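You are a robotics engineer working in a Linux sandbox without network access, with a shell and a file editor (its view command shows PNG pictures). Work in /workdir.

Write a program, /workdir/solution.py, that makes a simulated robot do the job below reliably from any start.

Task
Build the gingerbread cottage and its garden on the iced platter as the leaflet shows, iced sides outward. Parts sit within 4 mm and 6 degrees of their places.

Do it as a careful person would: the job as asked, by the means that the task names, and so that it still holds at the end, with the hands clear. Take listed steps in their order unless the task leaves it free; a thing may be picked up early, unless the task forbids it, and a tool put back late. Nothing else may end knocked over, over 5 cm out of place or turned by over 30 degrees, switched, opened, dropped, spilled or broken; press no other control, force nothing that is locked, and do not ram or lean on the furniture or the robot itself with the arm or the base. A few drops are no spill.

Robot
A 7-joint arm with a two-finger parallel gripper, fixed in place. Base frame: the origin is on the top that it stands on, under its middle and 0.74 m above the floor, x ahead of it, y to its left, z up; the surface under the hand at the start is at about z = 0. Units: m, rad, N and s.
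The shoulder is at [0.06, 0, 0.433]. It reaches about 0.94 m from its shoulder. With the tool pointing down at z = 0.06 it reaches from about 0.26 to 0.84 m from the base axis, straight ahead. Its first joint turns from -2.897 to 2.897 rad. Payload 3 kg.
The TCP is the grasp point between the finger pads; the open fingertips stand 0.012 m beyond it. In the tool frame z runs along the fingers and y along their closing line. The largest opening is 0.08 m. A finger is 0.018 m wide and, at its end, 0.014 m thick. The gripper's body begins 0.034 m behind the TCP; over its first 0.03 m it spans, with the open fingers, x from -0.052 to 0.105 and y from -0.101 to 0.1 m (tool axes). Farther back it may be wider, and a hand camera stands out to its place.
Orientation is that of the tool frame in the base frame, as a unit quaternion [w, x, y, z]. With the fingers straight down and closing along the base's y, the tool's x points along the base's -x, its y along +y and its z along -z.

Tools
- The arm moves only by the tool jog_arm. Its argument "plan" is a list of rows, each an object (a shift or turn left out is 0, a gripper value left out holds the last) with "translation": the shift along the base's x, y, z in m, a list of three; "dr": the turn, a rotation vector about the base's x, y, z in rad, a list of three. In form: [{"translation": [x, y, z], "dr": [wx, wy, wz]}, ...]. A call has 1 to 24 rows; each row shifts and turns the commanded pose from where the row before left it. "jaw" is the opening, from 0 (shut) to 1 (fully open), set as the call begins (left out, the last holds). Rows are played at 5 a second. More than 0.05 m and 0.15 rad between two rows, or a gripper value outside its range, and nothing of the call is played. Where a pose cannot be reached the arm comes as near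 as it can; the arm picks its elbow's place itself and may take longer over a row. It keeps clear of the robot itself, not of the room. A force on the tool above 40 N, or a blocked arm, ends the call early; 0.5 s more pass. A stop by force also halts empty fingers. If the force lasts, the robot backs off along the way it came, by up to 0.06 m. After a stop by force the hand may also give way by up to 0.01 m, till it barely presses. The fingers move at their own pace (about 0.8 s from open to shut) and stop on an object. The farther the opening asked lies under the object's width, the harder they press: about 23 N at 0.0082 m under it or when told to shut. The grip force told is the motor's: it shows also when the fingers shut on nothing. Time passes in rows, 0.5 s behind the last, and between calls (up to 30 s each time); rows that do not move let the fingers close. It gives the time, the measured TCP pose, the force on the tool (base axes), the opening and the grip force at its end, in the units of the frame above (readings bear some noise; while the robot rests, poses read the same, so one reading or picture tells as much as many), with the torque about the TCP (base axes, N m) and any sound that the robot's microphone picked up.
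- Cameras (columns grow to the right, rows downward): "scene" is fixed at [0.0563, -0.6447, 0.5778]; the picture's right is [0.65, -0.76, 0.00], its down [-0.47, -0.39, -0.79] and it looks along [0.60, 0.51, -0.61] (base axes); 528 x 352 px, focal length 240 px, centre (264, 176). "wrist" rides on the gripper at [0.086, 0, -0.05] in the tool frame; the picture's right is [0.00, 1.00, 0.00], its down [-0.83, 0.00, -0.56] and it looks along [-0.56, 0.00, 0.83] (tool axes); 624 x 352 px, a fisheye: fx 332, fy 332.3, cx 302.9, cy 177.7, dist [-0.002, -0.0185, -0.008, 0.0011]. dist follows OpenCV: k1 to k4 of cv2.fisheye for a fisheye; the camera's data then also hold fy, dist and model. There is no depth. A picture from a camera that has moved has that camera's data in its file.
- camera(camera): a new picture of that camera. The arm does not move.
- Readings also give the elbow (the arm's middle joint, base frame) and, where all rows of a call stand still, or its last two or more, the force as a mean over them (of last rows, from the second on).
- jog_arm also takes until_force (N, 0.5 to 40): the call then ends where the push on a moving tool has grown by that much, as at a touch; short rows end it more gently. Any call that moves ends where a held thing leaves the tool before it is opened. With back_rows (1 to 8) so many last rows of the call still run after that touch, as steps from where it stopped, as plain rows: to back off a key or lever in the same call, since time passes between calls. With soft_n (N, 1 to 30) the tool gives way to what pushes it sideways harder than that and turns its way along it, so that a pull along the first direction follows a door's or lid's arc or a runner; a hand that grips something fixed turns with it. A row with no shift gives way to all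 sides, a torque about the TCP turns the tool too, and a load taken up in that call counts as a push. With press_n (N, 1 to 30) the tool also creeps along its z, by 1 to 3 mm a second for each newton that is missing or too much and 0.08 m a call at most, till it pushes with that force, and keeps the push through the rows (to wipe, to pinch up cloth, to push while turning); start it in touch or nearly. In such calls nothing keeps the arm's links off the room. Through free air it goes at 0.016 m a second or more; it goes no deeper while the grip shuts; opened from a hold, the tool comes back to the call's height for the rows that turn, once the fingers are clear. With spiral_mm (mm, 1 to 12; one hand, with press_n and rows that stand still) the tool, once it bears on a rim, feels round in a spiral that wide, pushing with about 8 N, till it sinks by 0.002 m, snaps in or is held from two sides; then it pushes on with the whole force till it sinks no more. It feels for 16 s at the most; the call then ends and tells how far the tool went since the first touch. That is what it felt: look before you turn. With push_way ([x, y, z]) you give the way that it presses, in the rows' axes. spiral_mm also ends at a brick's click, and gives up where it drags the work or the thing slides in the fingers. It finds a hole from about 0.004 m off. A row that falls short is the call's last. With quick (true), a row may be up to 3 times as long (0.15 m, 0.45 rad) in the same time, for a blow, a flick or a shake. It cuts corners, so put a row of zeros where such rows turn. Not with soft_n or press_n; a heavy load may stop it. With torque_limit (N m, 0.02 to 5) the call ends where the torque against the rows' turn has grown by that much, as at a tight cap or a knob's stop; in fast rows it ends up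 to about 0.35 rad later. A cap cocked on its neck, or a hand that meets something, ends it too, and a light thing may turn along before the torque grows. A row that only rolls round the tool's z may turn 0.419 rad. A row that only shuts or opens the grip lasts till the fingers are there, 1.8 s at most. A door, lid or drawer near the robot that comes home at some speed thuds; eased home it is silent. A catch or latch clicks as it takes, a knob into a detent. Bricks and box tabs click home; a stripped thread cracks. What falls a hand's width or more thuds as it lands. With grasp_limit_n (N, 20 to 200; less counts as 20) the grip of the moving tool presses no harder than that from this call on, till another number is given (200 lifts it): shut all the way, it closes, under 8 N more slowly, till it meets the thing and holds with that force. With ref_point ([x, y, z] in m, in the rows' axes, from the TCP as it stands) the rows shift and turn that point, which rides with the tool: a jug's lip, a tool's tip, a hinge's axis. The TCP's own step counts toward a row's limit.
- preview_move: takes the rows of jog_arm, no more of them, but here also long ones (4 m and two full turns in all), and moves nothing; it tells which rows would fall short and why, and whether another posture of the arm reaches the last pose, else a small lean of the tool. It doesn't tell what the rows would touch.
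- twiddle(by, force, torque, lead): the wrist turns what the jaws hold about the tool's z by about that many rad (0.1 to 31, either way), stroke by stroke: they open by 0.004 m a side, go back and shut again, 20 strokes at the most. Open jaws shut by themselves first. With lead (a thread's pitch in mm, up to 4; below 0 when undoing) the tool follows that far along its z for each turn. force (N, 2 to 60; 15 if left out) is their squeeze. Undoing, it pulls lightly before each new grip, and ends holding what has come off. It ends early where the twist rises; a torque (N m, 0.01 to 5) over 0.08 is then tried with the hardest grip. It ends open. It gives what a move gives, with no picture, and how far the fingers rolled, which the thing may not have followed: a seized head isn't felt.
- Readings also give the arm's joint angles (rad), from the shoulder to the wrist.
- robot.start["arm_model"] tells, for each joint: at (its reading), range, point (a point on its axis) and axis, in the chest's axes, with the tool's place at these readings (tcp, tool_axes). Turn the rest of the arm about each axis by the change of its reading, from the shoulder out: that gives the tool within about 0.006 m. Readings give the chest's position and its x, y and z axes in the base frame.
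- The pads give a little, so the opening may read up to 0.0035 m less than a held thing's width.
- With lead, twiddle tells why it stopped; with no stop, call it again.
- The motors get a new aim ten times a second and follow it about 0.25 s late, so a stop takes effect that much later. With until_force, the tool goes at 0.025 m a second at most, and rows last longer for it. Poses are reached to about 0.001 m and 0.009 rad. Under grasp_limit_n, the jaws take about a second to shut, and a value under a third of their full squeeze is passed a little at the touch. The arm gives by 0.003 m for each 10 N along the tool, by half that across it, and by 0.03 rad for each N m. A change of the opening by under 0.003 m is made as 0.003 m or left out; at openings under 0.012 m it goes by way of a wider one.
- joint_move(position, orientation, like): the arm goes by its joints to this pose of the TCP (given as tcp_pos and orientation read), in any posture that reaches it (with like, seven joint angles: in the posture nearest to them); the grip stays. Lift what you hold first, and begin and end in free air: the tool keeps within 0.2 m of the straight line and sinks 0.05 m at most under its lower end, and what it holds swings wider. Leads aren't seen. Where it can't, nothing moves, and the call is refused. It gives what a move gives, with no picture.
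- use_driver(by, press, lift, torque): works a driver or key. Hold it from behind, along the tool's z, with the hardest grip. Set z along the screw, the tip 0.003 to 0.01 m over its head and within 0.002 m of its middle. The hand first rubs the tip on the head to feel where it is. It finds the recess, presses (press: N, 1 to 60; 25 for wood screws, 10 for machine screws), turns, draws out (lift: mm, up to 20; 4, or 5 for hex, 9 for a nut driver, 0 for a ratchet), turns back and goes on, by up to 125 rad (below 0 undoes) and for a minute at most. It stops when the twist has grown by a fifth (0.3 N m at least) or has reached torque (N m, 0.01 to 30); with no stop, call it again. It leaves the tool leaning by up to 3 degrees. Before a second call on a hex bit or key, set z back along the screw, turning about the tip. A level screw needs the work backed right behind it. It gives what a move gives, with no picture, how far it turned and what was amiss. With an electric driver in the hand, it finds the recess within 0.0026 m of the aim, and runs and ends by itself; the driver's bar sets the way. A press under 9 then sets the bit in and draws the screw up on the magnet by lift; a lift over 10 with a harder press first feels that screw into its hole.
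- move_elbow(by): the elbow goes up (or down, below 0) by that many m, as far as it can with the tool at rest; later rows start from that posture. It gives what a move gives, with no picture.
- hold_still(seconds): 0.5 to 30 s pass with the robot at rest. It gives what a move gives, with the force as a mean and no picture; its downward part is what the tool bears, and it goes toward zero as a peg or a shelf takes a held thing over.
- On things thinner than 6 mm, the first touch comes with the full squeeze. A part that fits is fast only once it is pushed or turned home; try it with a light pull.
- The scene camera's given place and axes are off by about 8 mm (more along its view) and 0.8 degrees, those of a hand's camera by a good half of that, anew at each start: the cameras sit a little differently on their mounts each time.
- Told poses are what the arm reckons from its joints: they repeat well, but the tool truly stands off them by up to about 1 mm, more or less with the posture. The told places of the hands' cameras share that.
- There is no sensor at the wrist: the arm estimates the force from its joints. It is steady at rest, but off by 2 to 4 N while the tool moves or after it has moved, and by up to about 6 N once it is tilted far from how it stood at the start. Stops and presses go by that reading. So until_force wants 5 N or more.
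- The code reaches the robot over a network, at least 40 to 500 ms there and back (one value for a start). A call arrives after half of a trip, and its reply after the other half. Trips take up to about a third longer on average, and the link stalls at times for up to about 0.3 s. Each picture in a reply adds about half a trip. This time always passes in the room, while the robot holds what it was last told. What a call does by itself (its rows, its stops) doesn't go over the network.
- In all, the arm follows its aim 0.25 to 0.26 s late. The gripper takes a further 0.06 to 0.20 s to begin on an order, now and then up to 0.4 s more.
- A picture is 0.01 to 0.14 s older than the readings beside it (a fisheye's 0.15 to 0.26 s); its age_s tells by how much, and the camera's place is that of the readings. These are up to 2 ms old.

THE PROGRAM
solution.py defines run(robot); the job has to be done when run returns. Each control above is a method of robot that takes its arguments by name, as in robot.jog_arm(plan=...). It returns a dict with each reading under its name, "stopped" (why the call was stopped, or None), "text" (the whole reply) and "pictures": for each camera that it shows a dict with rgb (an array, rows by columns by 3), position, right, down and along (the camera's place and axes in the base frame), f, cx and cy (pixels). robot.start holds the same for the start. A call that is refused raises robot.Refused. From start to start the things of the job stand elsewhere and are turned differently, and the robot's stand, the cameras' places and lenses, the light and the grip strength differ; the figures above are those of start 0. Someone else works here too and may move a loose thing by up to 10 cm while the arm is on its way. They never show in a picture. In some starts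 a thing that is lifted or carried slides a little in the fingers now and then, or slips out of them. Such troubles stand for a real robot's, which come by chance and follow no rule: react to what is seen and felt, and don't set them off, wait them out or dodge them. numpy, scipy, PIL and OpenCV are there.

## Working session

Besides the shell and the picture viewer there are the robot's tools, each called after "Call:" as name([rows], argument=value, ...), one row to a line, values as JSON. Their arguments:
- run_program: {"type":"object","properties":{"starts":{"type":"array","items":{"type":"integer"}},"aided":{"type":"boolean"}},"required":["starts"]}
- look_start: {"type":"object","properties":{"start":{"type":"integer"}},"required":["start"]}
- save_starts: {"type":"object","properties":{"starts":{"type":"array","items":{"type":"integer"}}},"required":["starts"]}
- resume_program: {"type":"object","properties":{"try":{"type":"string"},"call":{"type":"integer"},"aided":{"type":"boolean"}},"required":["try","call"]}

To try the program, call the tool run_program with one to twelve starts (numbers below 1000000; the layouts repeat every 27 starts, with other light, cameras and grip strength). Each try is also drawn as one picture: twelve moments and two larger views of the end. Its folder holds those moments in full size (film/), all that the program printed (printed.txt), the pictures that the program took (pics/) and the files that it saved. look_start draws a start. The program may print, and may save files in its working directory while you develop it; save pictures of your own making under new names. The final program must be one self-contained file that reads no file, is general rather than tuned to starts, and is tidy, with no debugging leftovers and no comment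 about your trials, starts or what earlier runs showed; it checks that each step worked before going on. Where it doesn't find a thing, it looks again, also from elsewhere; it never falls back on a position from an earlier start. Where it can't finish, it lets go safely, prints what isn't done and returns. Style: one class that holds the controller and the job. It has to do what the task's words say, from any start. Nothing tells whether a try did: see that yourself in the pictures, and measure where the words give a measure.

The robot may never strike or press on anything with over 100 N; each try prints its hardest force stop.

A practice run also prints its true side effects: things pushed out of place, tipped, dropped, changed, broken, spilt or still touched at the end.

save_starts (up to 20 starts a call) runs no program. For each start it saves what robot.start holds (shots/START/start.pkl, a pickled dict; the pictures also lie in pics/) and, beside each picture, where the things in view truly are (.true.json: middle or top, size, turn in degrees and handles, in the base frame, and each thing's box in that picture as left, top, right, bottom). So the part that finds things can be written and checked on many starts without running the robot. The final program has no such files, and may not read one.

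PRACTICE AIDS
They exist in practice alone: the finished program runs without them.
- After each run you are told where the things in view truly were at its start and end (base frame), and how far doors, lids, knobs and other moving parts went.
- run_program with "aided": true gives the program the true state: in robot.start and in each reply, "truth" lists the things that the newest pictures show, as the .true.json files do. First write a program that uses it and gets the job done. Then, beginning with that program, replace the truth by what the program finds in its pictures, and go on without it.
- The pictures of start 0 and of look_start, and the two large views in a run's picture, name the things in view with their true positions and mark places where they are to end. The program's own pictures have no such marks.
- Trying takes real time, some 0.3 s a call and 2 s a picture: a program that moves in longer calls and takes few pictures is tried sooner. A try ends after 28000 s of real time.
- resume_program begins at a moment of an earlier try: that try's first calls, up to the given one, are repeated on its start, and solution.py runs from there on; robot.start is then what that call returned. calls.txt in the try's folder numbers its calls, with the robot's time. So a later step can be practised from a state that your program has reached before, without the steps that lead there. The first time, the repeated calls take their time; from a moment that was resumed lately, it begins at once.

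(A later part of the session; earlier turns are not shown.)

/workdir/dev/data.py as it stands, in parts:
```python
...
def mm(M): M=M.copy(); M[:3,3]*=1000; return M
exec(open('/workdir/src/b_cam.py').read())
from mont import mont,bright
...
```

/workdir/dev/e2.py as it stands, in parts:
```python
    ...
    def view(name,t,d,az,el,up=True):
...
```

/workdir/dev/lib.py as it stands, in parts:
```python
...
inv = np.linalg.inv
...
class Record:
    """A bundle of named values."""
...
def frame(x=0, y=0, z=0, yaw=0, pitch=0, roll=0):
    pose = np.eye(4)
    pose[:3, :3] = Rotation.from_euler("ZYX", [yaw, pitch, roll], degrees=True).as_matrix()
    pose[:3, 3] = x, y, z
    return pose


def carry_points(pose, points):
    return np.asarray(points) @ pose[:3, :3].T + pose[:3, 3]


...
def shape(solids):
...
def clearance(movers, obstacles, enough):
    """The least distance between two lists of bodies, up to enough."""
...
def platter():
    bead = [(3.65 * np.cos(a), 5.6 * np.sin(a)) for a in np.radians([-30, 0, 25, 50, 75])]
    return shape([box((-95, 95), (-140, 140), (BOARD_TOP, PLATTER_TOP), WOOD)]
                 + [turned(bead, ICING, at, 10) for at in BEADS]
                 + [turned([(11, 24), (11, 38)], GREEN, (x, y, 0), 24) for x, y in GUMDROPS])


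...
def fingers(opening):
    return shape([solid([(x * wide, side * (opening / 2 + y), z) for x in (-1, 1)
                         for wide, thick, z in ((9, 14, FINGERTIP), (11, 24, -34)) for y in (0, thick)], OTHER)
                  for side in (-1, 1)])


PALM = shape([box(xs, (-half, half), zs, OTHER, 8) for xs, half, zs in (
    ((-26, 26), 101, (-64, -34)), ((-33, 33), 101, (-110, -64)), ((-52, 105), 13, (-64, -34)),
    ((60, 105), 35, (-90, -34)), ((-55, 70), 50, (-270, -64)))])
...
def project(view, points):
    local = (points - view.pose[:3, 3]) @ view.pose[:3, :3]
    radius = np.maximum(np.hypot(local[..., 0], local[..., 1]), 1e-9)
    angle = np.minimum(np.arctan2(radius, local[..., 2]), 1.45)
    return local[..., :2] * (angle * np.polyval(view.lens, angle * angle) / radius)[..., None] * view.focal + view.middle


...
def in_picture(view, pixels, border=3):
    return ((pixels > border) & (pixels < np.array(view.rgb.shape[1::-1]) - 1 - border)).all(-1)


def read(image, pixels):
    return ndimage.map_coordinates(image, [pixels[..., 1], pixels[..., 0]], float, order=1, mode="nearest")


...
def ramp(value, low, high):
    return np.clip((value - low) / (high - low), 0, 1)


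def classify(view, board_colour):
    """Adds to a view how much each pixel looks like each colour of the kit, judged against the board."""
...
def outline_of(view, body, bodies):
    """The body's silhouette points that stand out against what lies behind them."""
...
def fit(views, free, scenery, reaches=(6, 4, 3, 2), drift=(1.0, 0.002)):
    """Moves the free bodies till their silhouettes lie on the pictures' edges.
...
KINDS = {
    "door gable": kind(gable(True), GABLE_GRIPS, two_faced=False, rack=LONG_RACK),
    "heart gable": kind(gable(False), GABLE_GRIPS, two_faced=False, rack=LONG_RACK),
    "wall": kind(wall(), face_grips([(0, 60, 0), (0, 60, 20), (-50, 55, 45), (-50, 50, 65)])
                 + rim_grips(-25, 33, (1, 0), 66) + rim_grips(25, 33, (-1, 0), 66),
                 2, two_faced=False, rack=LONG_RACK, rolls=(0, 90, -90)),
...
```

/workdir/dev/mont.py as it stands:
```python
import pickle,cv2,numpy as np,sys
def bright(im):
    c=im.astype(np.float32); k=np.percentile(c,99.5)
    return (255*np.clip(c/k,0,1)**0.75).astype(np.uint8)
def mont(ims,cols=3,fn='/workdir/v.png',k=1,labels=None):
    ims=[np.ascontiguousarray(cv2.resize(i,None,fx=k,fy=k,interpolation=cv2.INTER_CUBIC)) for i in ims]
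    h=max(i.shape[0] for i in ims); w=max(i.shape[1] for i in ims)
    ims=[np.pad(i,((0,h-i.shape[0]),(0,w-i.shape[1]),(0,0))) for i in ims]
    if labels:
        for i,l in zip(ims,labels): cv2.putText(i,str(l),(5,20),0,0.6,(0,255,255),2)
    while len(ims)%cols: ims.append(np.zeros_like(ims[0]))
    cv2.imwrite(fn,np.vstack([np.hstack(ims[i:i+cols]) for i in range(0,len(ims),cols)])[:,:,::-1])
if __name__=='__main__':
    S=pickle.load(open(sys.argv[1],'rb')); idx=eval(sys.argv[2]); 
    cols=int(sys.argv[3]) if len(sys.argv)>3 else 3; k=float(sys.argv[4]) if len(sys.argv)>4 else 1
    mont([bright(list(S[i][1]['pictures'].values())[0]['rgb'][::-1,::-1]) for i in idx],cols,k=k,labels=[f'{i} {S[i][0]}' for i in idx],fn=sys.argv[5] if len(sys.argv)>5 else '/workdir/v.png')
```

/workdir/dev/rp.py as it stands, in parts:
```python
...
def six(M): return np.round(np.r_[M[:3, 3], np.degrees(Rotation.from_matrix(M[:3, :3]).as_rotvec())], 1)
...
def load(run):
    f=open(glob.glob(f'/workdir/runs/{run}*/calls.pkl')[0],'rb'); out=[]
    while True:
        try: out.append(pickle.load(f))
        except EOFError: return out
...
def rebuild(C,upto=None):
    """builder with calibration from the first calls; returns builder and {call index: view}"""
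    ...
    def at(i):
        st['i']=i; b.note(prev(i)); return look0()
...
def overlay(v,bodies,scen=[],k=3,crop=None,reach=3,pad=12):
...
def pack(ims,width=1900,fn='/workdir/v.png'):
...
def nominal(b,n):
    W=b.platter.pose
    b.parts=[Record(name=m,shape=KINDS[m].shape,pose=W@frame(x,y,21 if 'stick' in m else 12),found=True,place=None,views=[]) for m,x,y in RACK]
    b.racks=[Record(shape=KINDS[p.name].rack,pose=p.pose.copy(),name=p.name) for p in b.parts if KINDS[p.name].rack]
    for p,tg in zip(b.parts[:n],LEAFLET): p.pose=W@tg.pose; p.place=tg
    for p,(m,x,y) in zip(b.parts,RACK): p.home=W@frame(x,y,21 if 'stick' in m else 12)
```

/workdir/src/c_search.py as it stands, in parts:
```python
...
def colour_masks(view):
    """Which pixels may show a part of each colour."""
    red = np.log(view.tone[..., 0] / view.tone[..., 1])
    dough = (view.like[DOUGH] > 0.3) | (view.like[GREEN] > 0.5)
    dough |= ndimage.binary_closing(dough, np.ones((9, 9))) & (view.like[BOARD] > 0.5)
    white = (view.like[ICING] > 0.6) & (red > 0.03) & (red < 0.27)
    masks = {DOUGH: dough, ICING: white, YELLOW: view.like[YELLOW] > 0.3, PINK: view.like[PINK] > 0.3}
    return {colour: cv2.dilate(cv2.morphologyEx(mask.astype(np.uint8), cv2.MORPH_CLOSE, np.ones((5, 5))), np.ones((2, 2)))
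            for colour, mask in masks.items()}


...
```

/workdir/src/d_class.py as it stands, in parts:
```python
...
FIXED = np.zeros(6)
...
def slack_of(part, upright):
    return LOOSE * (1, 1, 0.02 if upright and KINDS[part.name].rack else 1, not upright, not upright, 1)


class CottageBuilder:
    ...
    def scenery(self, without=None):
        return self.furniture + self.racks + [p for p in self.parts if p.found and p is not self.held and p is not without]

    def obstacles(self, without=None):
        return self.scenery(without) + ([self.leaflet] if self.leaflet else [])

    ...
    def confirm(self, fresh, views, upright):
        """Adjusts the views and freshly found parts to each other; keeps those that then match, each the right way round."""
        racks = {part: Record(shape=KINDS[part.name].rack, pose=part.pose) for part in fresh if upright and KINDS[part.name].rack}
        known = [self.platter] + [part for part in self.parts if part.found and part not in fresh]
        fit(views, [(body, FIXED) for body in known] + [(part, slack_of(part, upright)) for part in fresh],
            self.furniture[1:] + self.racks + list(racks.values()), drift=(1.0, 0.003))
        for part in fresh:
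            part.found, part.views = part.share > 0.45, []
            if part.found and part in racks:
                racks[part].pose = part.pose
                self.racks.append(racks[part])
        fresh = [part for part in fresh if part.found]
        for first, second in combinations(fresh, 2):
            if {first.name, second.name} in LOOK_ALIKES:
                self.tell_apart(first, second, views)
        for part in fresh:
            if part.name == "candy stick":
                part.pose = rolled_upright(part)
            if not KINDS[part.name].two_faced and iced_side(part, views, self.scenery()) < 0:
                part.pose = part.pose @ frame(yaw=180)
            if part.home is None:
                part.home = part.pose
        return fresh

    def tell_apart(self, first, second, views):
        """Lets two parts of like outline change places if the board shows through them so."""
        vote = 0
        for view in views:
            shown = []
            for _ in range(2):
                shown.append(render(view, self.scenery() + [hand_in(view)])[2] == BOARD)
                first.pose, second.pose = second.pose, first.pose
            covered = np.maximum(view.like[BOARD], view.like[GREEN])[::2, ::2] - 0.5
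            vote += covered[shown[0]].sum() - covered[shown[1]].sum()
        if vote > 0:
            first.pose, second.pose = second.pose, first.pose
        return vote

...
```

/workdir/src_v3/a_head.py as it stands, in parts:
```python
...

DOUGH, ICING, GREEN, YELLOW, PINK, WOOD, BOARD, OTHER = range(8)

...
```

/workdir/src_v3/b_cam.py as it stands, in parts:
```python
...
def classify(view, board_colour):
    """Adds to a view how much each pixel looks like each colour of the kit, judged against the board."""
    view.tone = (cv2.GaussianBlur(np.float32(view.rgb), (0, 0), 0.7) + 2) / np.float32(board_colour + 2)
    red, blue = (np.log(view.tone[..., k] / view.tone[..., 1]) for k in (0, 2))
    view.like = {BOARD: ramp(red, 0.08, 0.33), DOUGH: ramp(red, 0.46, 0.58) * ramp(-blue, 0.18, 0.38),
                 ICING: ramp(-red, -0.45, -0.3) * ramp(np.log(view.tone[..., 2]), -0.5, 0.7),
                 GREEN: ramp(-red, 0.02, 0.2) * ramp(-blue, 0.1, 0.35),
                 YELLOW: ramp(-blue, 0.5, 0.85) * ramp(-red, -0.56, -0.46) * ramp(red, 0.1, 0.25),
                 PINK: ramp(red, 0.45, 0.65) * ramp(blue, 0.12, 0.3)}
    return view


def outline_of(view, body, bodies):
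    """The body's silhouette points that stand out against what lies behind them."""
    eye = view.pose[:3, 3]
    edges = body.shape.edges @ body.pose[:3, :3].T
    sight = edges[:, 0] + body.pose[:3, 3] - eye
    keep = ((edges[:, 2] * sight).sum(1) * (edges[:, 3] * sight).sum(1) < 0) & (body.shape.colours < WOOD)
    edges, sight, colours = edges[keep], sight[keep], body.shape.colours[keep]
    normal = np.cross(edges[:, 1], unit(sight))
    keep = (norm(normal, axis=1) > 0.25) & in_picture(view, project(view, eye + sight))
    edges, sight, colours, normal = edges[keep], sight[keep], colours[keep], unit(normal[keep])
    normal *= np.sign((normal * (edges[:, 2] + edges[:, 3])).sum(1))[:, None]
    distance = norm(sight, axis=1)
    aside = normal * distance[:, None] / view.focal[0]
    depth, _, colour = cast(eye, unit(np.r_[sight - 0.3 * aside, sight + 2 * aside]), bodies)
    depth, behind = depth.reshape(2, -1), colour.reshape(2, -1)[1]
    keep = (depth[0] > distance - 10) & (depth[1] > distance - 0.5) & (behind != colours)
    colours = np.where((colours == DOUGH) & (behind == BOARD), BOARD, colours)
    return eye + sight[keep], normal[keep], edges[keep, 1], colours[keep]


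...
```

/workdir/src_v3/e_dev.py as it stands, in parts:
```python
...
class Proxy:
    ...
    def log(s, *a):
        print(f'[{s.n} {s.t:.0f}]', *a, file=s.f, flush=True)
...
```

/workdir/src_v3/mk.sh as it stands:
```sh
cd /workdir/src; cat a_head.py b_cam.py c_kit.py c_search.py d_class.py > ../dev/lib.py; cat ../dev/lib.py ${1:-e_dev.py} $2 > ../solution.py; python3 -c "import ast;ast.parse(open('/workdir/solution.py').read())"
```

View /workdir/v.png

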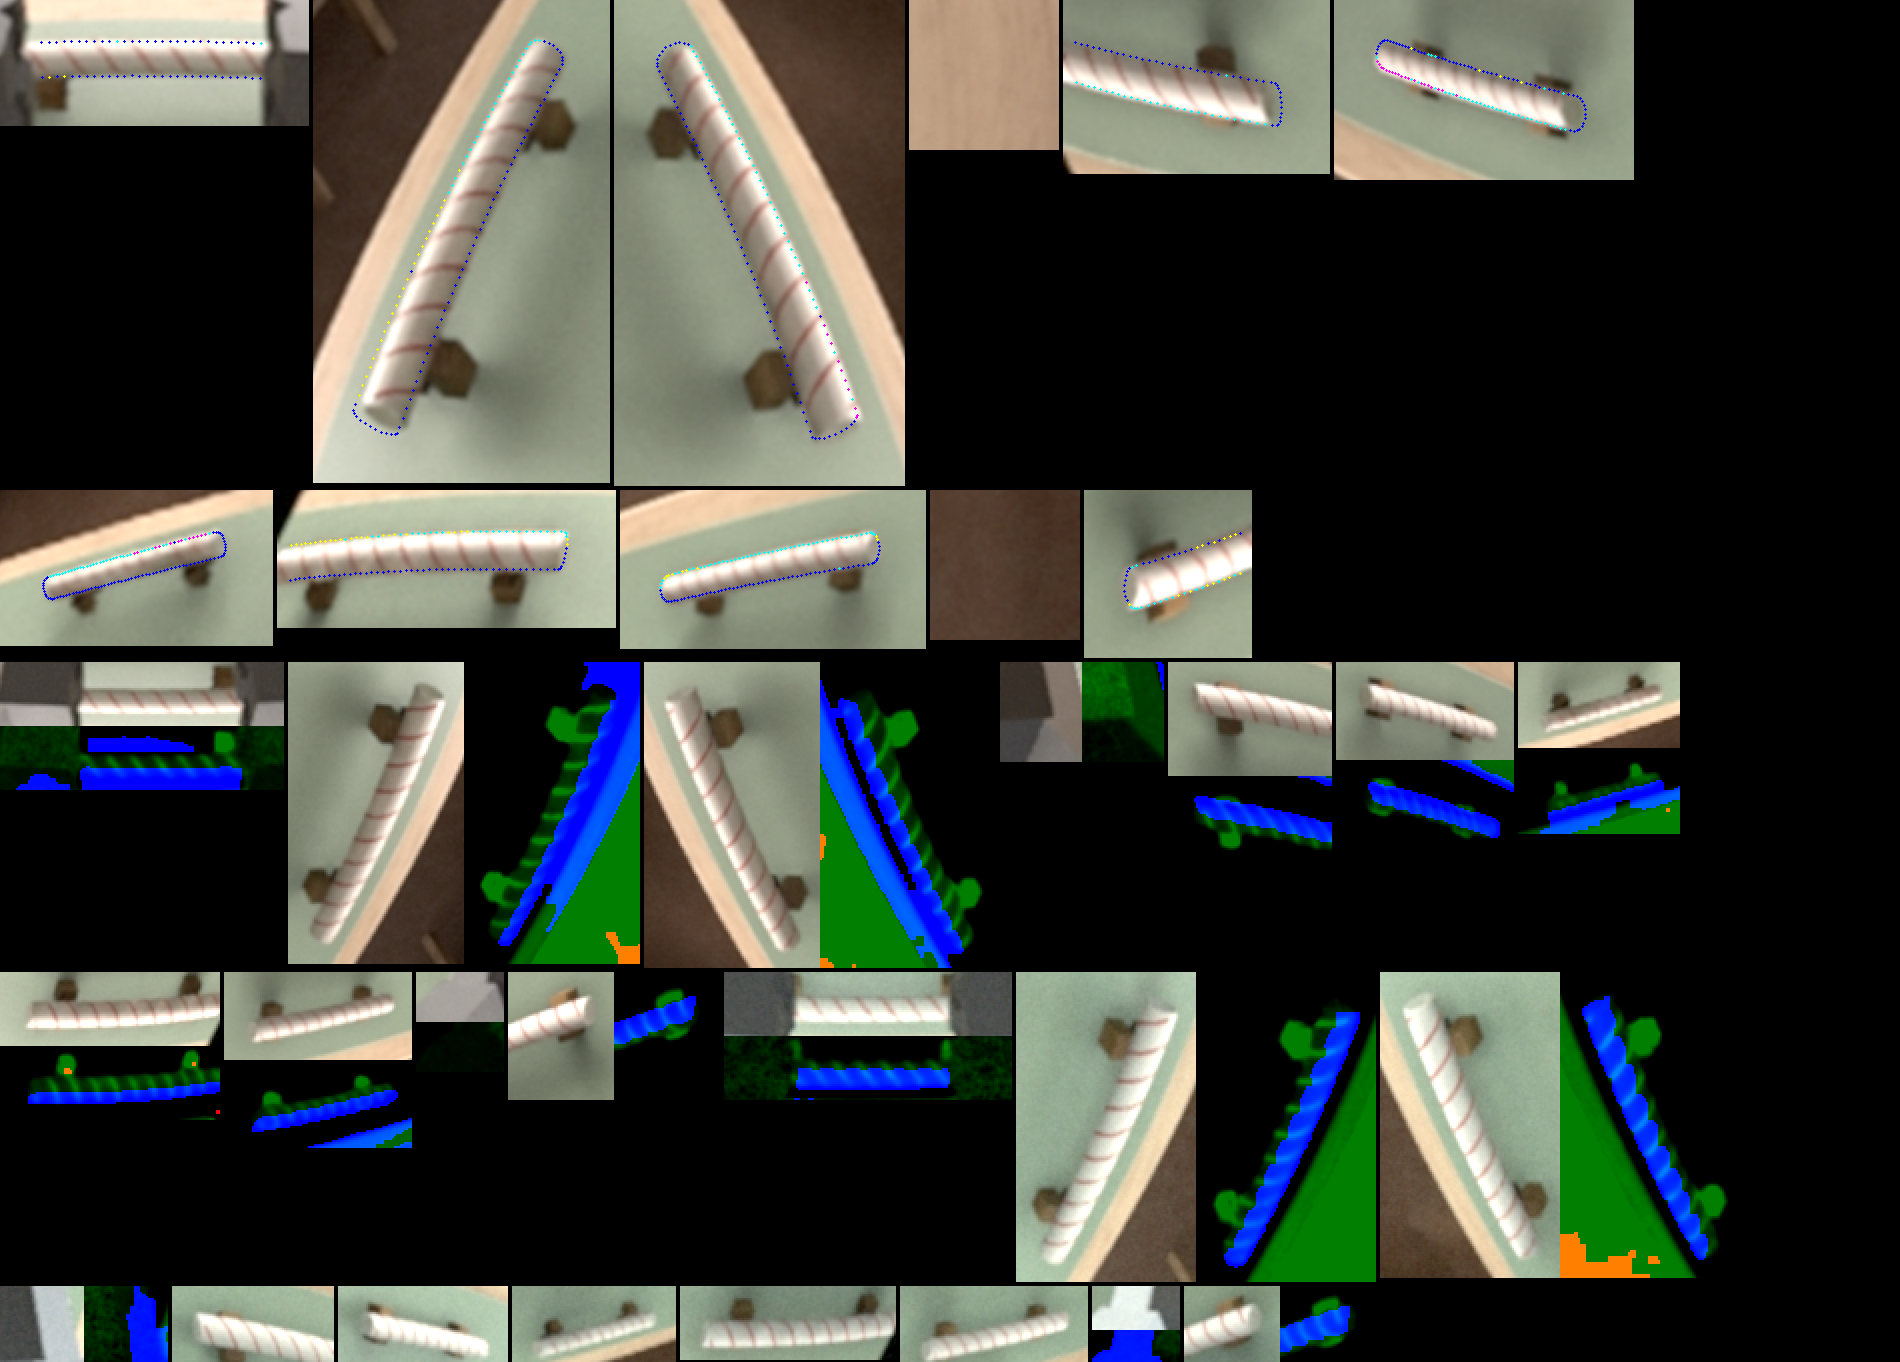

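```bash
cd /workdir/dev; cat > t36.py <<'E'
exec(open('rp.py').read())
ims=[]
for run in sys.argv[1:]:
    C=load(run); b=rebuild(C); views=b.cal+[b.at(i) for i in b.cams[b.st['k']:b.st['k']+10]]; del C[120:]
    nominal(b,0); p=b.parts[6]; n=0
    for v in views[1:]:
        px=project(v,carry_points(p.pose,p.shape.corners))
        if not in_picture(v,px).all() or len(outline_of(v,p,b.scenery())[0])<60: continue
        n+=1
        if n>3: break
        a=np.r_[np.maximum(px.min(0)-14,0),px.max(0)+14].astype(int); s=np.s_[a[1]:a[3],a[0]:a[2]]
        red=np.log(v.tone[...,0]/v.tone[...,1]); blue=np.log(v.tone[...,2]/v.tone[...,1]); br=np.log(v.tone[...,2])
        ms=[bright(v.rgb)[s]]+[np.repeat((ramp(m[s],lo,hi)*255).astype(np.uint8)[...,None],3,-1) for m,lo,hi in ((red,0,.2),(red+blue,0,.3),(br,0,.7))]
        ims.append(np.vstack(ms) if ms[0].shape[1]>ms[0].shape[0] else np.hstack(ms))
pack(ims)
E
OMP_NUM_THREADS=1 python3 t36.py 013_start9 013_start23 013_start10 013_start22 013_start6 013_start3
```

```text
Traceback (most recent call last):
  File "/workdir/dev/t36.py", line 4, in <module>
    C=load(run); b=rebuild(C); views=b.cal+[b.at(i) for i in b.cams[b.st['k']:b.st['k']+10]]; del C[120:]
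                   ~~~~~~~^^^
  File "<string>", line 28, in rebuild
  File "<string>", line 928, in calibrate
  File "<string>", line 26, in look
IndexError: list index out of range
```

View /workdir/v.png

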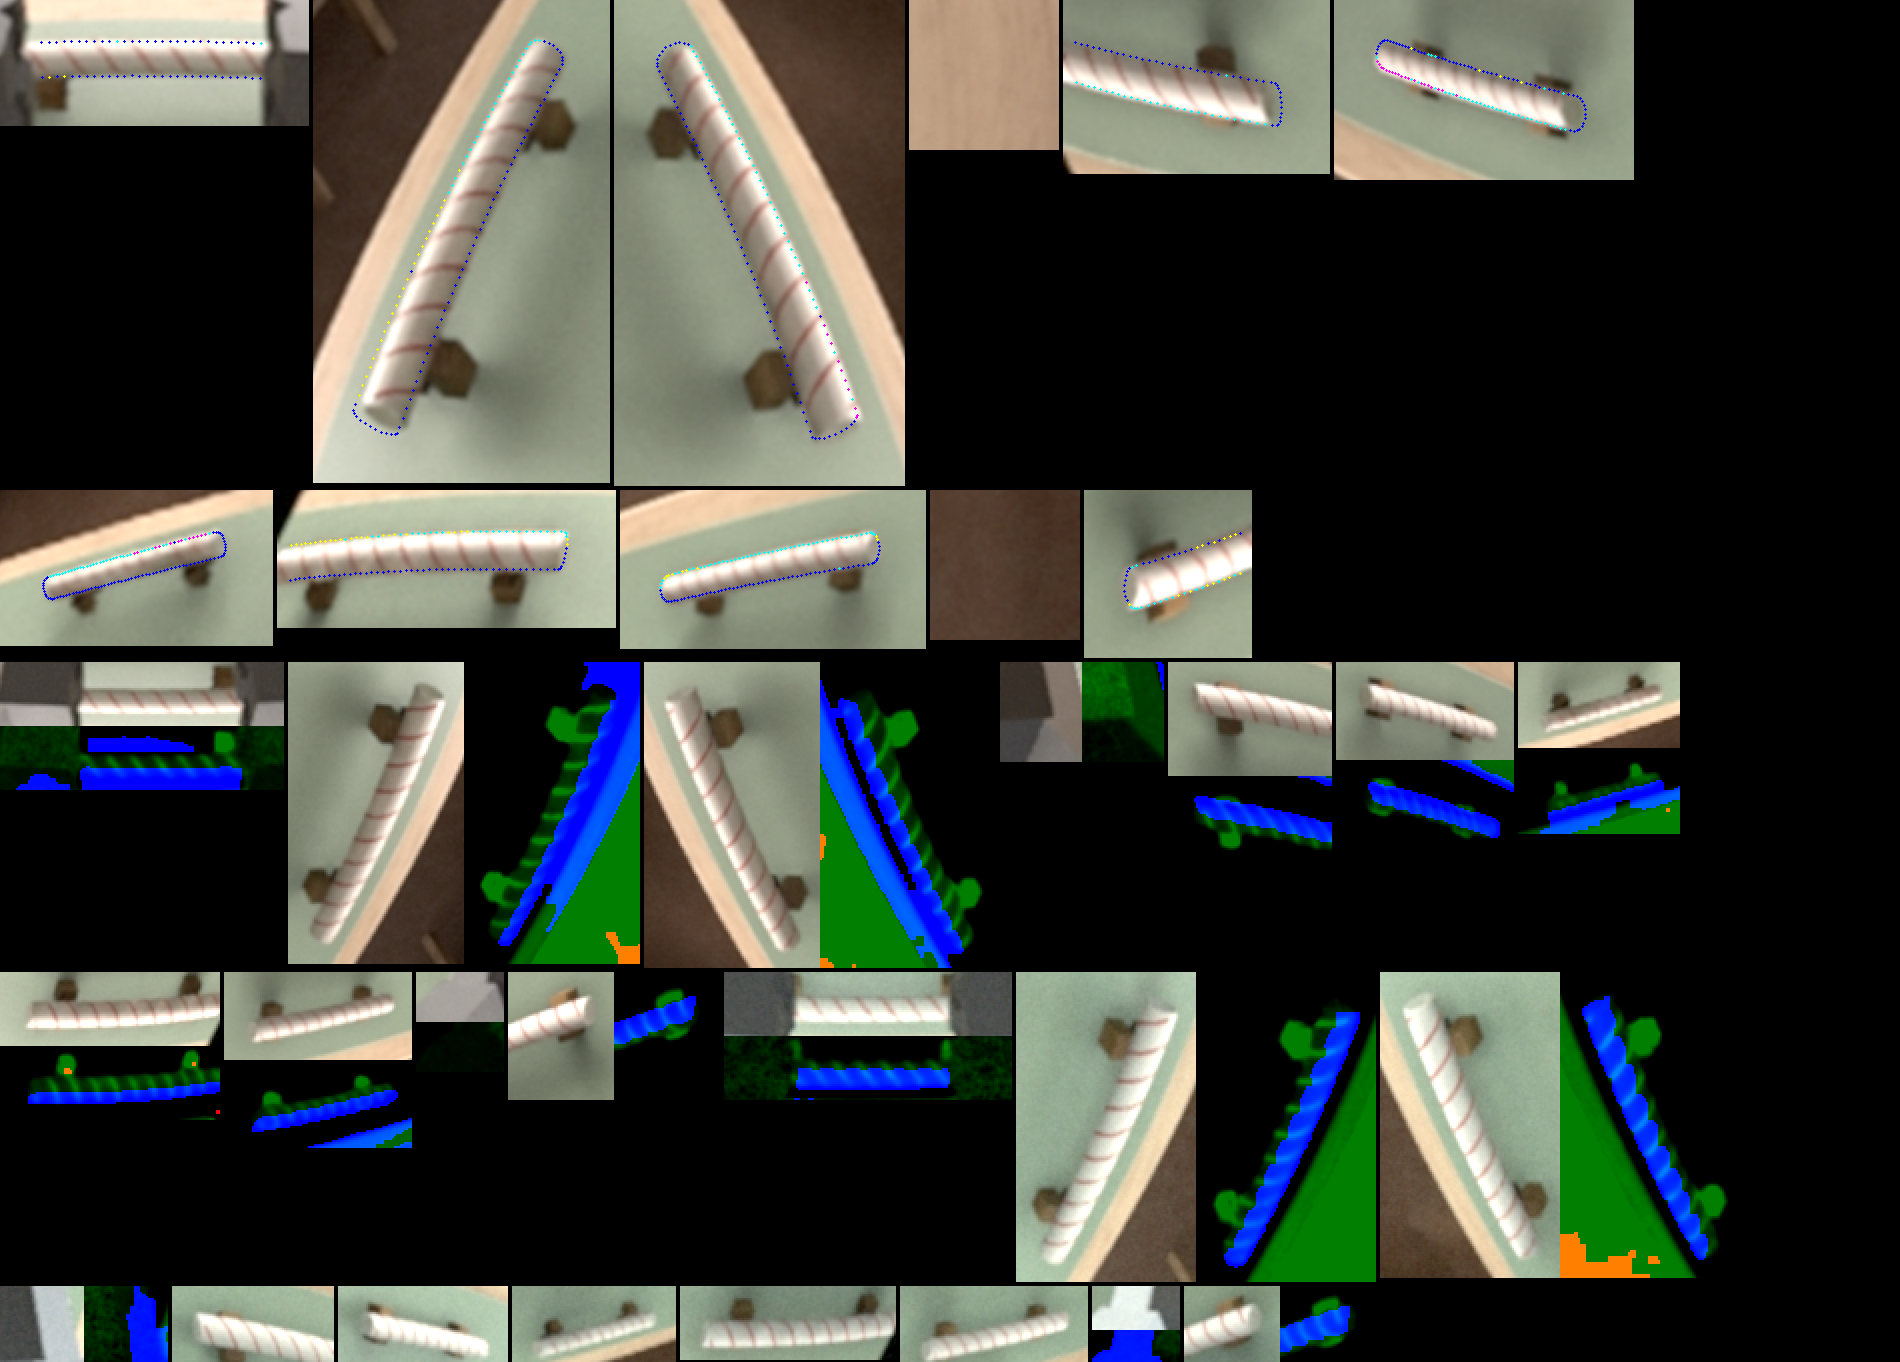

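```bash
cd /workdir/dev; OMP_NUM_THREADS=1 python3 t36.py 013_start9 013_start23 013_start10 013_start6 && echo ok
```

```text
ok
```

View /workdir/v.png

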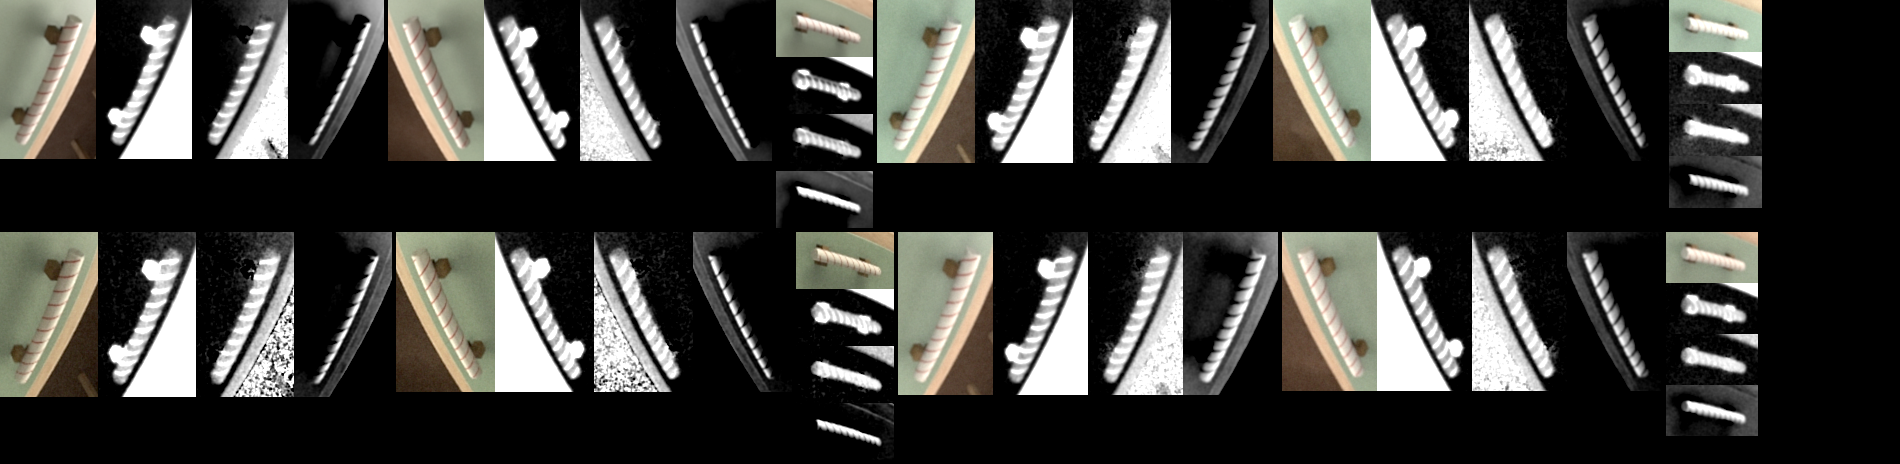

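```bash
cd /workdir; python3 - <<'E'
p='src/a_head.py'; s=open(p).read()
s=s.replace("DOUGH, ICING, GREEN, YELLOW, PINK, WOOD, BOARD, OTHER = range(8)","DOUGH, ICING, GREEN, YELLOW, PINK, WOOD, BOARD, OTHER, PALE = range(9)")
open(p,'w').write(s)
p='src/b_cam.py'; s=open(p).read()
s=s.replace('''    """Adds to a view how much each pixel looks like each colour of the kit, judged against the board."""''',
'''    """Adds to a view how much each pixel looks like each colour of the kit, judged against the board.

    BOARD and PALE tell dough and icing from the board by hue alone, which also holds in the shade.
    """''')
s=s.replace("view.like = {BOARD: ramp(red, 0.08, 0.33), DOUGH: ramp(red, 0.46, 0.58) * ramp(-blue, 0.18, 0.38),",
"view.like = {BOARD: ramp(red, 0.08, 0.33), PALE: ramp(red + blue, 0.05, 0.22),\n                 DOUGH: ramp(red, 0.46, 0.58) * ramp(-blue, 0.18, 0.38),")
s=s.replace("""    colours = np.where((colours == DOUGH) & (behind == BOARD), BOARD, colours)
""","""    colours = np.select([behind != BOARD, colours == DOUGH, colours == ICING], [colours, BOARD, PALE], colours)
""")
open(p,'w').write(s)
p='src/c_search.py'; s=open(p).read()
s=s.replace("    white = (view.like[ICING] > 0.6) & (red > 0.03) & (red < 0.27)\n","    white = (view.like[PALE] > 0.4) & (view.tone[..., 2] > 0.6) & (red < 0.27)\n")
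open(p,'w').write(s)
E
sh src/mk.sh; cd dev; export OMP_NUM_THREADS=1; (python3 t10.py 013_start6 013_start12 013_start23 013_start3 013_start5 013_start7 > a.txt 2>&1 &) ; python3 t10.py 013_start9 013_start10 013_start11 013_start14 013_start8 025_start2 > b.txt 2>&1; sleep 20; cat a.txt b.txt
```

```text
013_start6 32 MB 418 [-110, -29] hear0.60 roof0.71 cand0.68 door0.70 wall0.66 arch0.46 fork0.48 yell0.62 wall0.62 roof0.57 pink0.60 fenc0.65 fenc0.64 | fenc0.72 |
     door 0.6 0.77 hear 0.8 0.73 wall 0.8 0.70 wall 0.6 0.76 roof 0.7 0.80 roof 0.7 0.87 cand 0.2 0.87 fork 0.6 0.52 arch 0.9 0.51 fenc 0.8 0.70 fenc 0.7 0.73 yell 1.0 0.67 pink 0.8 0.63
013_start12 25 MB 539 [-116, -28] door0.78 hear0.76 cand0.86 wall0.71 roof0.81 arch0.53 fenc0.70 fork0.53 fenc0.72 wall0.72 roof0.66 pink0.62 yell0.69 |
     door 0.4 0.83 hear 0.6 0.82 wall 0.6 0.74 wall 0.4 0.79 roof 0.6 0.86 roof 0.6 0.91 cand 0.3 0.92 fork 0.5 0.58 arch 0.7 0.58 fenc 0.7 0.77 fenc 0.4 0.76 yell 0.9 0.72 pink 0.9 0.67
013_start23 30 MB 589 [-133, -22] cand0.59 door0.57 hear0.54 wall0.56 roof0.58 arch0.41 fork0.45 fenc0.20 yell0.68 fenc0.18 wall0.30 fenc0.52 wall0.55 pink0.59 fenc0.62 roof0.57 |
     door 0.4 0.73 hear 0.7 0.79 wall 0.8 0.76 wall 0.6 0.75 roof 0.5 0.82 roof 0.4 0.88 cand 0.5 0.88 fork 0.6 0.55 arch 1.0 0.53 fenc 0.7 0.73 fenc 0.7 0.72 yell 1.0 0.74 pink 0.9 0.65
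013_start3 27 MB 645 [-81, -21] wall0.82 hear0.71 roof0.77 door0.75 fenc0.80 fenc0.81 cand0.92 fork0.52 arch0.54 wall0.70 roof0.59 pink0.68 yell0.74 |
     door 0.6 0.77 hear 0.6 0.78 wall 0.2 0.75 wall 0.3 0.88 roof 0.5 0.79 roof 0.5 0.88 cand 0.1 0.92 fork 0.3 0.56 arch 0.6 0.58 fenc 0.2 0.81 fenc 0.2 0.81 yell 0.6 0.71 pink 0.6 0.74
013_start5 26 MB 718 [-109, -37] hear0.62 wall0.57 door0.67 cand0.69 roof0.66 fenc0.60 arch0.49 fenc0.61 fork0.44 wall0.52 roof0.54 yell0.65 pink0.60 |
     door 0.7 0.79 hear 0.8 0.78 wall 0.5 0.76 wall 0.4 0.78 roof 1.1 0.82 roof 0.9 0.91 cand 0.3 0.93 fork 0.5 0.57 arch 0.8 0.55 fenc 0.6 0.75 fenc 0.3 0.77 yell 0.8 0.68 pink 0.9 0.65
013_start7 29 MB 718 [-110, -26] roof0.81 hear0.75 cand0.84 door0.69 fenc0.67 arch0.52 fork0.48 fenc0.62 wall0.61 wall0.60 yell0.50 pink0.57 roof0.74 |
     door 0.2 0.81 hear 0.4 0.87 wall 0.7 0.77 wall 0.5 0.80 roof 0.3 0.86 roof 0.3 0.92 cand 0.3 0.90 fork 0.5 0.58 arch 0.8 0.60 fenc 0.8 0.79 fenc 0.5 0.78 yell 0.8 0.65 pink 0.7 0.68
013_start9 24 MB 408 [-126, -19] hear0.69 cand0.80 door0.79 roof0.73 fork0.57 fenc0.75 fenc0.70 arch0.56 wall0.64 wall0.68 yell0.71 roof0.56 pink0.43 |
     door 1.0 0.80 hear 1.1 0.78 wall 0.4 0.77 wall 0.6 0.71 roof 0.8 0.81 roof 0.8 0.84 cand 0.6 0.85 fork 0.7 0.62 arch 0.9 0.57 fenc 0.5 0.74 fenc 0.3 0.79 yell 0.9 0.75 pink 0.8 0.49
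013_start10 24 MB 529 [-97, -25] door0.66 hear0.71 wall0.74 roof0.78 cand0.83 fenc0.73 fenc0.81 arch0.50 fork0.49 wall0.75 roof0.64 yell0.75 pink0.68 |
     door 0.6 0.76 hear 0.7 0.79 wall 0.5 0.82 wall 0.3 0.85 roof 0.6 0.80 roof 0.4 0.85 cand 0.3 0.86 fork 0.4 0.60 arch 0.6 0.58 fenc 0.2 0.83 fenc 0.3 0.81 yell 0.8 0.76 pink 0.8 0.69
013_start11 28 MB 706 [-109, -39] wall0.82 hear0.68 roof0.85 door0.77 cand0.93 fenc0.75 fenc0.77 arch0.58 fork0.55 wall0.71 roof0.66 pink0.74 yell0.72 |
     door 0.6 0.83 hear 0.8 0.80 wall 0.2 0.76 wall 0.3 0.86 roof 0.7 0.80 roof 0.6 0.89 cand 0.3 0.93 fork 0.4 0.60 arch 0.5 0.61 fenc 0.5 0.80 fenc 0.2 0.79 yell 0.7 0.73 pink 0.6 0.73
013_start14 27 MB 783 [-93, -24] hear0.65 wall0.80 wall0.73 roof0.84 door0.77 fenc0.80 fenc0.83 cand0.91 arch0.56 fork0.57 roof0.72 pink0.73 yell0.69 |
     door 0.4 0.78 hear 0.6 0.81 wall 0.3 0.75 wall 0.2 0.86 roof 0.4 0.79 roof 0.4 0.91 cand 0.1 0.92 fork 0.2 0.59 arch 0.4 0.59 fenc 0.3 0.85 fenc 0.3 0.80 yell 0.3 0.71 pink 0.5 0.73
013_start8 23 MB 783 [-98, -20] door0.69 hear0.67 wall0.81 wall0.74 roof0.74 fenc0.74 fenc0.76 cand0.87 fork0.50 arch0.49 pink0.71 yell0.67 roof0.66 |
     door 0.5 0.77 hear 0.6 0.79 wall 0.4 0.77 wall 0.5 0.87 roof 0.5 0.82 roof 0.5 0.85 cand 0.3 0.93 fork 0.3 0.53 arch 0.6 0.51 fenc 0.6 0.82 fenc 0.5 0.76 yell 0.8 0.71 pink 0.6 0.72
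025_start2 29 MB 783 [-93, -24] wall0.71 hear0.62 roof0.79 door0.74 fenc0.69 cand0.88 fenc0.65 fork0.54 arch0.55 wall0.63 roof0.68 yell0.62 pink0.65 |
     door 0.4 0.75 hear 0.6 0.82 wall 0.6 0.74 wall 0.3 0.77 roof 0.6 0.81 roof 0.5 0.87 cand 0.1 0.92 fork 0.4 0.56 arch 0.5 0.58 fenc 0.7 0.74 fenc 0.4 0.75 yell 0.9 0.68 pink 0.7 0.71
```

```bash
cd /workdir/dev; cat > t37.py <<'E'
exec(open('rp.py').read())
C=load(sys.argv[1]); b=rebuild(C); views=b.cal+[b.at(i) for i in b.cams[b.st['k']:b.st['k']+10]]; del C[120:]
nominal(b,0); ps=[p for p in b.parts if sys.argv[2] in p.name]
fit(views,[(b.platter,FIXED)]+[(p,slack_of(p,True)) for p in b.parts],b.furniture[1:]+b.racks,(8,6,4,3,2),(1,.003)); print([(p.share,p.matched) for p in ps])
ims=[]
for v in views:
    for p in ps:
        if len(outline_of(v,p,b.scenery(p)+[p])[0])>int(sys.argv[3]): ims.append(overlay(v,[p],b.scenery(p),k=4,pad=5))
pack(ims[:12])
E
OMP_NUM_THREADS=1 python3 t37.py 013_start8 tree 70
```

```text
[(np.float64(0.5224137931034483), np.int64(303)), (np.float64(0.5084175084175084), np.int64(302))]
```

View /workdir/v.png

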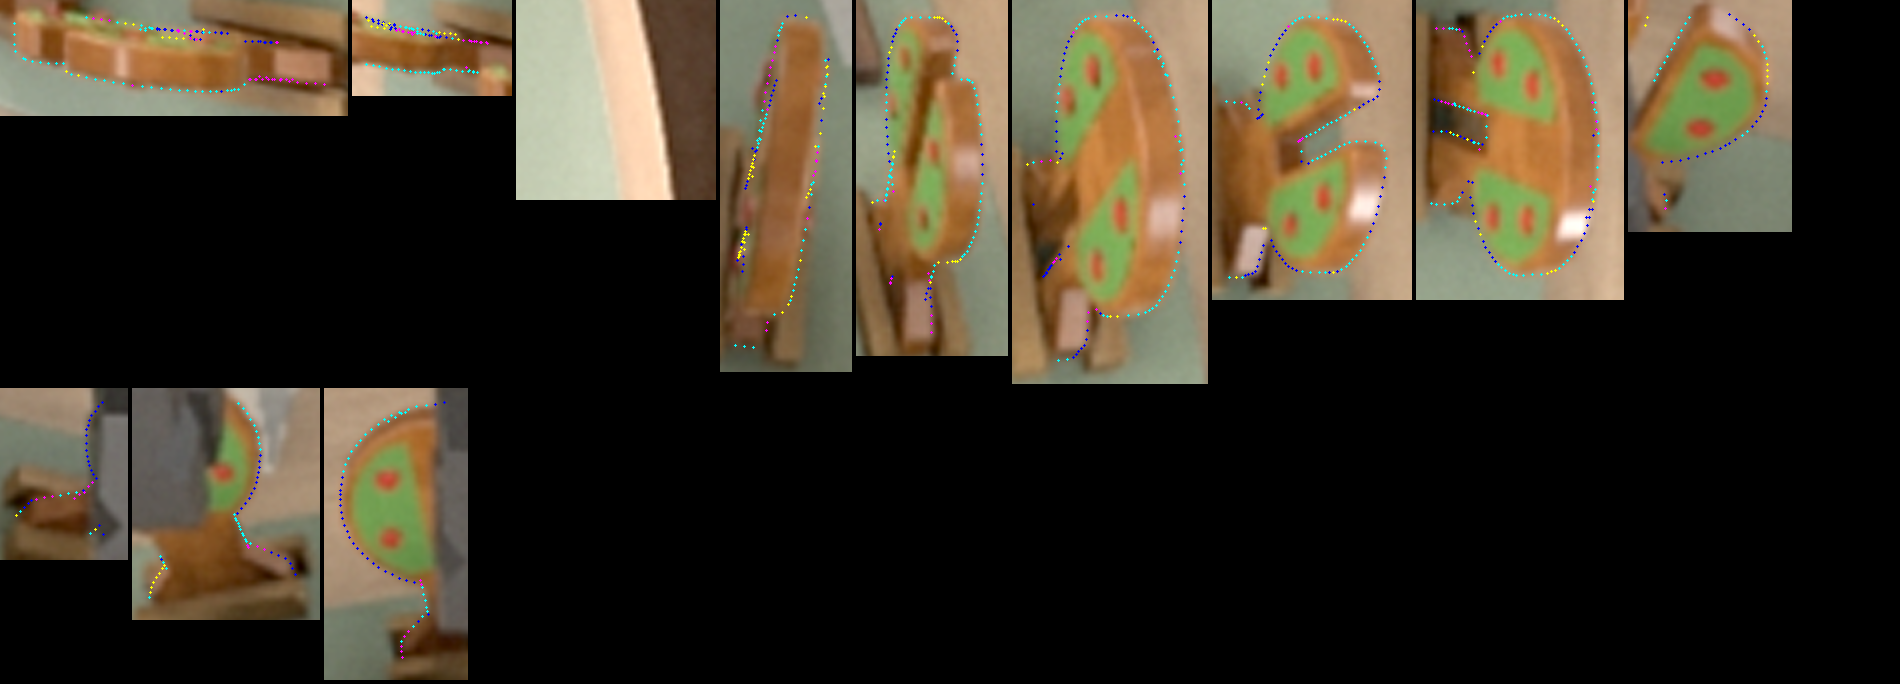

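```bash
cd /workdir; python3 - <<'E'
import re,glob,collections,numpy as np
D=collections.defaultdict(list)
for f in glob.glob('runs/01[23]*/log.txt'):
    for l in open(f):
        m=re.search(r'meas ([a-z ]+) \[\s*(\S+)\s+(\S+)\s+(\S+).*\] (\d+) (\S+) arm',l)
        if m: D[m[1],abs(float(m[3]))<150 and abs(float(m[2]))<110].append((float(m[6]),int(m[5])))
for k in sorted(D): a=np.array(D[k]); print(k,len(a),np.sort(a[:,0])[:5],np.median(a[:,0]),a[:,1].min())
E
```

```text
('arched tree', False) 6 [0.45 0.49 0.55 0.55 0.61] 0.55 95.0
('arched tree', True) 4 [0.6  0.64 0.72 0.74] 0.6799999999999999 70.0
('candy stick', False) 4 [0.68 0.74 0.76 0.77] 0.75 163.0
('candy stick', True) 4 [0.82 0.82 0.85 0.87] 0.835 150.0
('door gable', False) 13 [0.8  0.8  0.82 0.82 0.82] 0.84 354.0
('door gable', True) 13 [0.6  0.61 0.64 0.65 0.65] 0.67 330.0
('fence', False) 7 [0.05 0.67 0.69 0.74 0.88] 0.74 10.0
('fence', True) 6 [0.57 0.6  0.61 0.63 0.65] 0.62 78.0
('forked tree', False) 4 [0.56 0.59 0.6  0.62] 0.595 103.0
('forked tree', True) 4 [0.47 0.5  0.55 0.77] 0.525 108.0
('heart gable', False) 13 [0.72 0.83 0.84 0.84 0.85] 0.86 257.0
('heart gable', True) 10 [0.6  0.65 0.65 0.67 0.69] 0.69 246.0
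('pink lollipop', False) 5 [0.25 0.26 0.59 0.63 0.86] 0.59 41.0
('pink lollipop', True) 30 [0.08 0.19 0.37 0.46 0.46] 0.565 9.0
('roof', False) 16 [0.76 0.78 0.79 0.8  0.84] 0.885 114.0
('roof', True) 69 [0.35 0.47 0.51 0.54 0.54] 0.64 39.0
('wall', False) 20 [0.75 0.81 0.82 0.83 0.83] 0.85 301.0
('wall', True) 17 [0.69 0.74 0.76 0.76 0.78] 0.83 124.0
('yellow lollipop', False) 3 [0.82 0.83 0.84] 0.83 98.0
('yellow lollipop', True) 7 [0.56 0.61 0.62 0.71 0.73] 0.71 68.0
```

```bash
cd /workdir/dev; cat > t38.py <<'E'
exec(open('rp.py').read())
for run in sys.argv[1:]:
  C=load(run); b=rebuild(C); views=b.cal+[b.at(i) for i in b.cams[b.st['k']:b.st['k']+10]]; del C[120:]
  nominal(b,0)
  for mode in range(4):
    for v in views:
        classify(v,b.board_colour); red, blue = (np.log(v.tone[..., k] / v.tone[..., 1]) for k in (0, 2))
        if mode==1:
            for c in (DOUGH,BOARD): v.like[c]=np.maximum(v.like[c],v.like[GREEN])
        if mode==2:
            for c in (DOUGH,BOARD): v.like[c]=cv2.morphologyEx(np.maximum(v.like[c],v.like[GREEN]),cv2.MORPH_CLOSE,np.ones((3,3)))
        if mode==3:
            leaf=np.minimum(cv2.dilate(v.like[GREEN],np.ones((7,7))),ramp(-blue,.15,.35))
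            for c in (DOUGH,BOARD): v.like[c]=np.maximum(v.like[c],leaf)
    fit(views,[(b.platter,FIXED)]+[(p,slack_of(p,True)) for p in b.parts],b.furniture[1:]+b.racks,(8,6,4,3,2) if not mode else (3,2),(1,.003)); print(mode,' '.join(f'{p.name[:4]} {p.share:.2f}' for p in b.parts))
E
OMP_NUM_THREADS=1 python3 t38.py 013_start8 013_start6
```

```text
0 door 0.80 hear 0.79 wall 0.76 wall 0.87 roof 0.88 roof 0.82 cand 0.93 fork 0.52 arch 0.51 fenc 0.77 fenc 0.81 yell 0.72 pink 0.72
1 door 0.80 hear 0.79 wall 0.77 wall 0.86 roof 0.87 roof 0.82 cand 0.93 fork 0.55 arch 0.54 fenc 0.76 fenc 0.81 yell 0.74 pink 0.73
2 door 0.79 hear 0.78 wall 0.77 wall 0.84 roof 0.86 roof 0.82 cand 0.93 fork 0.57 arch 0.53 fenc 0.76 fenc 0.80 yell 0.75 pink 0.72
3 door 0.80 hear 0.79 wall 0.77 wall 0.83 roof 0.87 roof 0.82 cand 0.92 fork 0.63 arch 0.60 fenc 0.76 fenc 0.82 yell 0.75 pink 0.72
0 door 0.77 hear 0.73 wall 0.70 wall 0.76 roof 0.85 roof 0.80 cand 0.88 fork 0.53 arch 0.51 fenc 0.73 fenc 0.71 yell 0.69 pink 0.62
1 door 0.77 hear 0.73 wall 0.70 wall 0.76 roof 0.87 roof 0.81 cand 0.88 fork 0.55 arch 0.53 fenc 0.72 fenc 0.71 yell 0.68 pink 0.62
2 door 0.75 hear 0.73 wall 0.71 wall 0.75 roof 0.88 roof 0.80 cand 0.88 fork 0.56 arch 0.54 fenc 0.71 fenc 0.70 yell 0.69 pink 0.62
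3 door 0.77 hear 0.73 wall 0.71 wall 0.75 roof 0.88 roof 0.78 cand 0.88 fork 0.65 arch 0.63 fenc 0.72 fenc 0.71 yell 0.68 pink 0.63
```

```bash
cd /workdir; python3 - <<'E'
p='src/b_cam.py'; s=open(p).read()
a=s.index("    view.like = {BOARD"); b=s.index("                 YELLOW: ramp")
s=s[:a]+'''    green = ramp(-red, 0.02, 0.2) * ramp(-blue, 0.1, 0.35)
    foliage = np.minimum(cv2.dilate(green, np.ones((7, 7))), ramp(-blue, 0.15, 0.35))
    view.like = {BOARD: np.maximum(ramp(red, 0.08, 0.33), foliage), PALE: ramp(red + blue, 0.05, 0.22), GREEN: green,
                 DOUGH: np.maximum(ramp(red, 0.46, 0.58) * ramp(-blue, 0.18, 0.38), foliage),
                 ICING: ramp(-red, -0.45, -0.3) * ramp(np.log(view.tone[..., 2]), -0.5, 0.7),
'''+s[b:]
open(p,'w').write(s)
p='src/c_search.py'; s=open(p).read()
s=s.replace("(view.like[DOUGH] > 0.3) | (view.like[GREEN] > 0.5)","view.like[DOUGH] > 0.3")
open(p,'w').write(s)
p='src/d_class.py'; s=open(p).read()
s=s.replace("np.maximum(view.like[BOARD], view.like[GREEN])[::2, ::2]","view.like[BOARD][::2, ::2]").replace("part.share > 0.45, []","part.share > 0.42, []")
open(p,'w').write(s)
E
sh src/mk.sh; cd dev; cat > t32.py <<'E'
exec(open('rp.py').read())
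C=load('025_start2'); b=rebuild(C); nominal(b,0)
p=b.parts[0]; M=frame(8,-117.2,35); M[:3,:3]=Rotation.from_rotvec(np.radians([7.4,89.6,-7.1])).as_matrix(); p.pose=b.platter.pose@M
for h in KINDS[p.name].grips:
    tool=p.pose@h.pose
    if h.by_faces or tool[2,2]>-0.3: continue
    print(np.round(tool[:3,2],2),six(inv(b.platter.pose)@tool)[:3],end=' ')
    for nm,sh in (('F',fingers(82)),('P',PALM)):
        for i,o in enumerate(b.obstacles(p)):
            c=clearance([Record(shape=sh,pose=tool)],[o],1)
            if c<1: print(nm,getattr(o,'name',i),round(c,1),end='; ')
    print()
E
OMP_NUM_THREADS=1 python3 t32.py
```

```text
[-0.7   0.12 -0.71] [  90.5 -130.7   46.6] P 1 -5.1; P 2 -3.4; P roof -3.7; P roof -8.8; 
[-0.7   0.12 -0.71] [  90.5 -130.7   46.6] P roof -3.7; P roof -8.8; 
[-0.56  0.1  -0.82] [  87.9 -130.2   46.7] P roof -6.9; 
[-0.56  0.1  -0.82] [  87.9 -130.2   46.7] P roof -6.9; 
[-0.81  0.13 -0.58] [  93.  -131.1   46. ] P 1 -16.3; P 2 -19.9; P roof -18.7; 
[-0.81  0.13 -0.58] [  93.  -131.1   46. ] P roof -18.7; 
[-0.41  0.07 -0.91] [  85.4 -129.8   46.4] P roof -6.9; 
[-0.41  0.07 -0.91] [  85.4 -129.8   46.4] P roof -6.9; 
```

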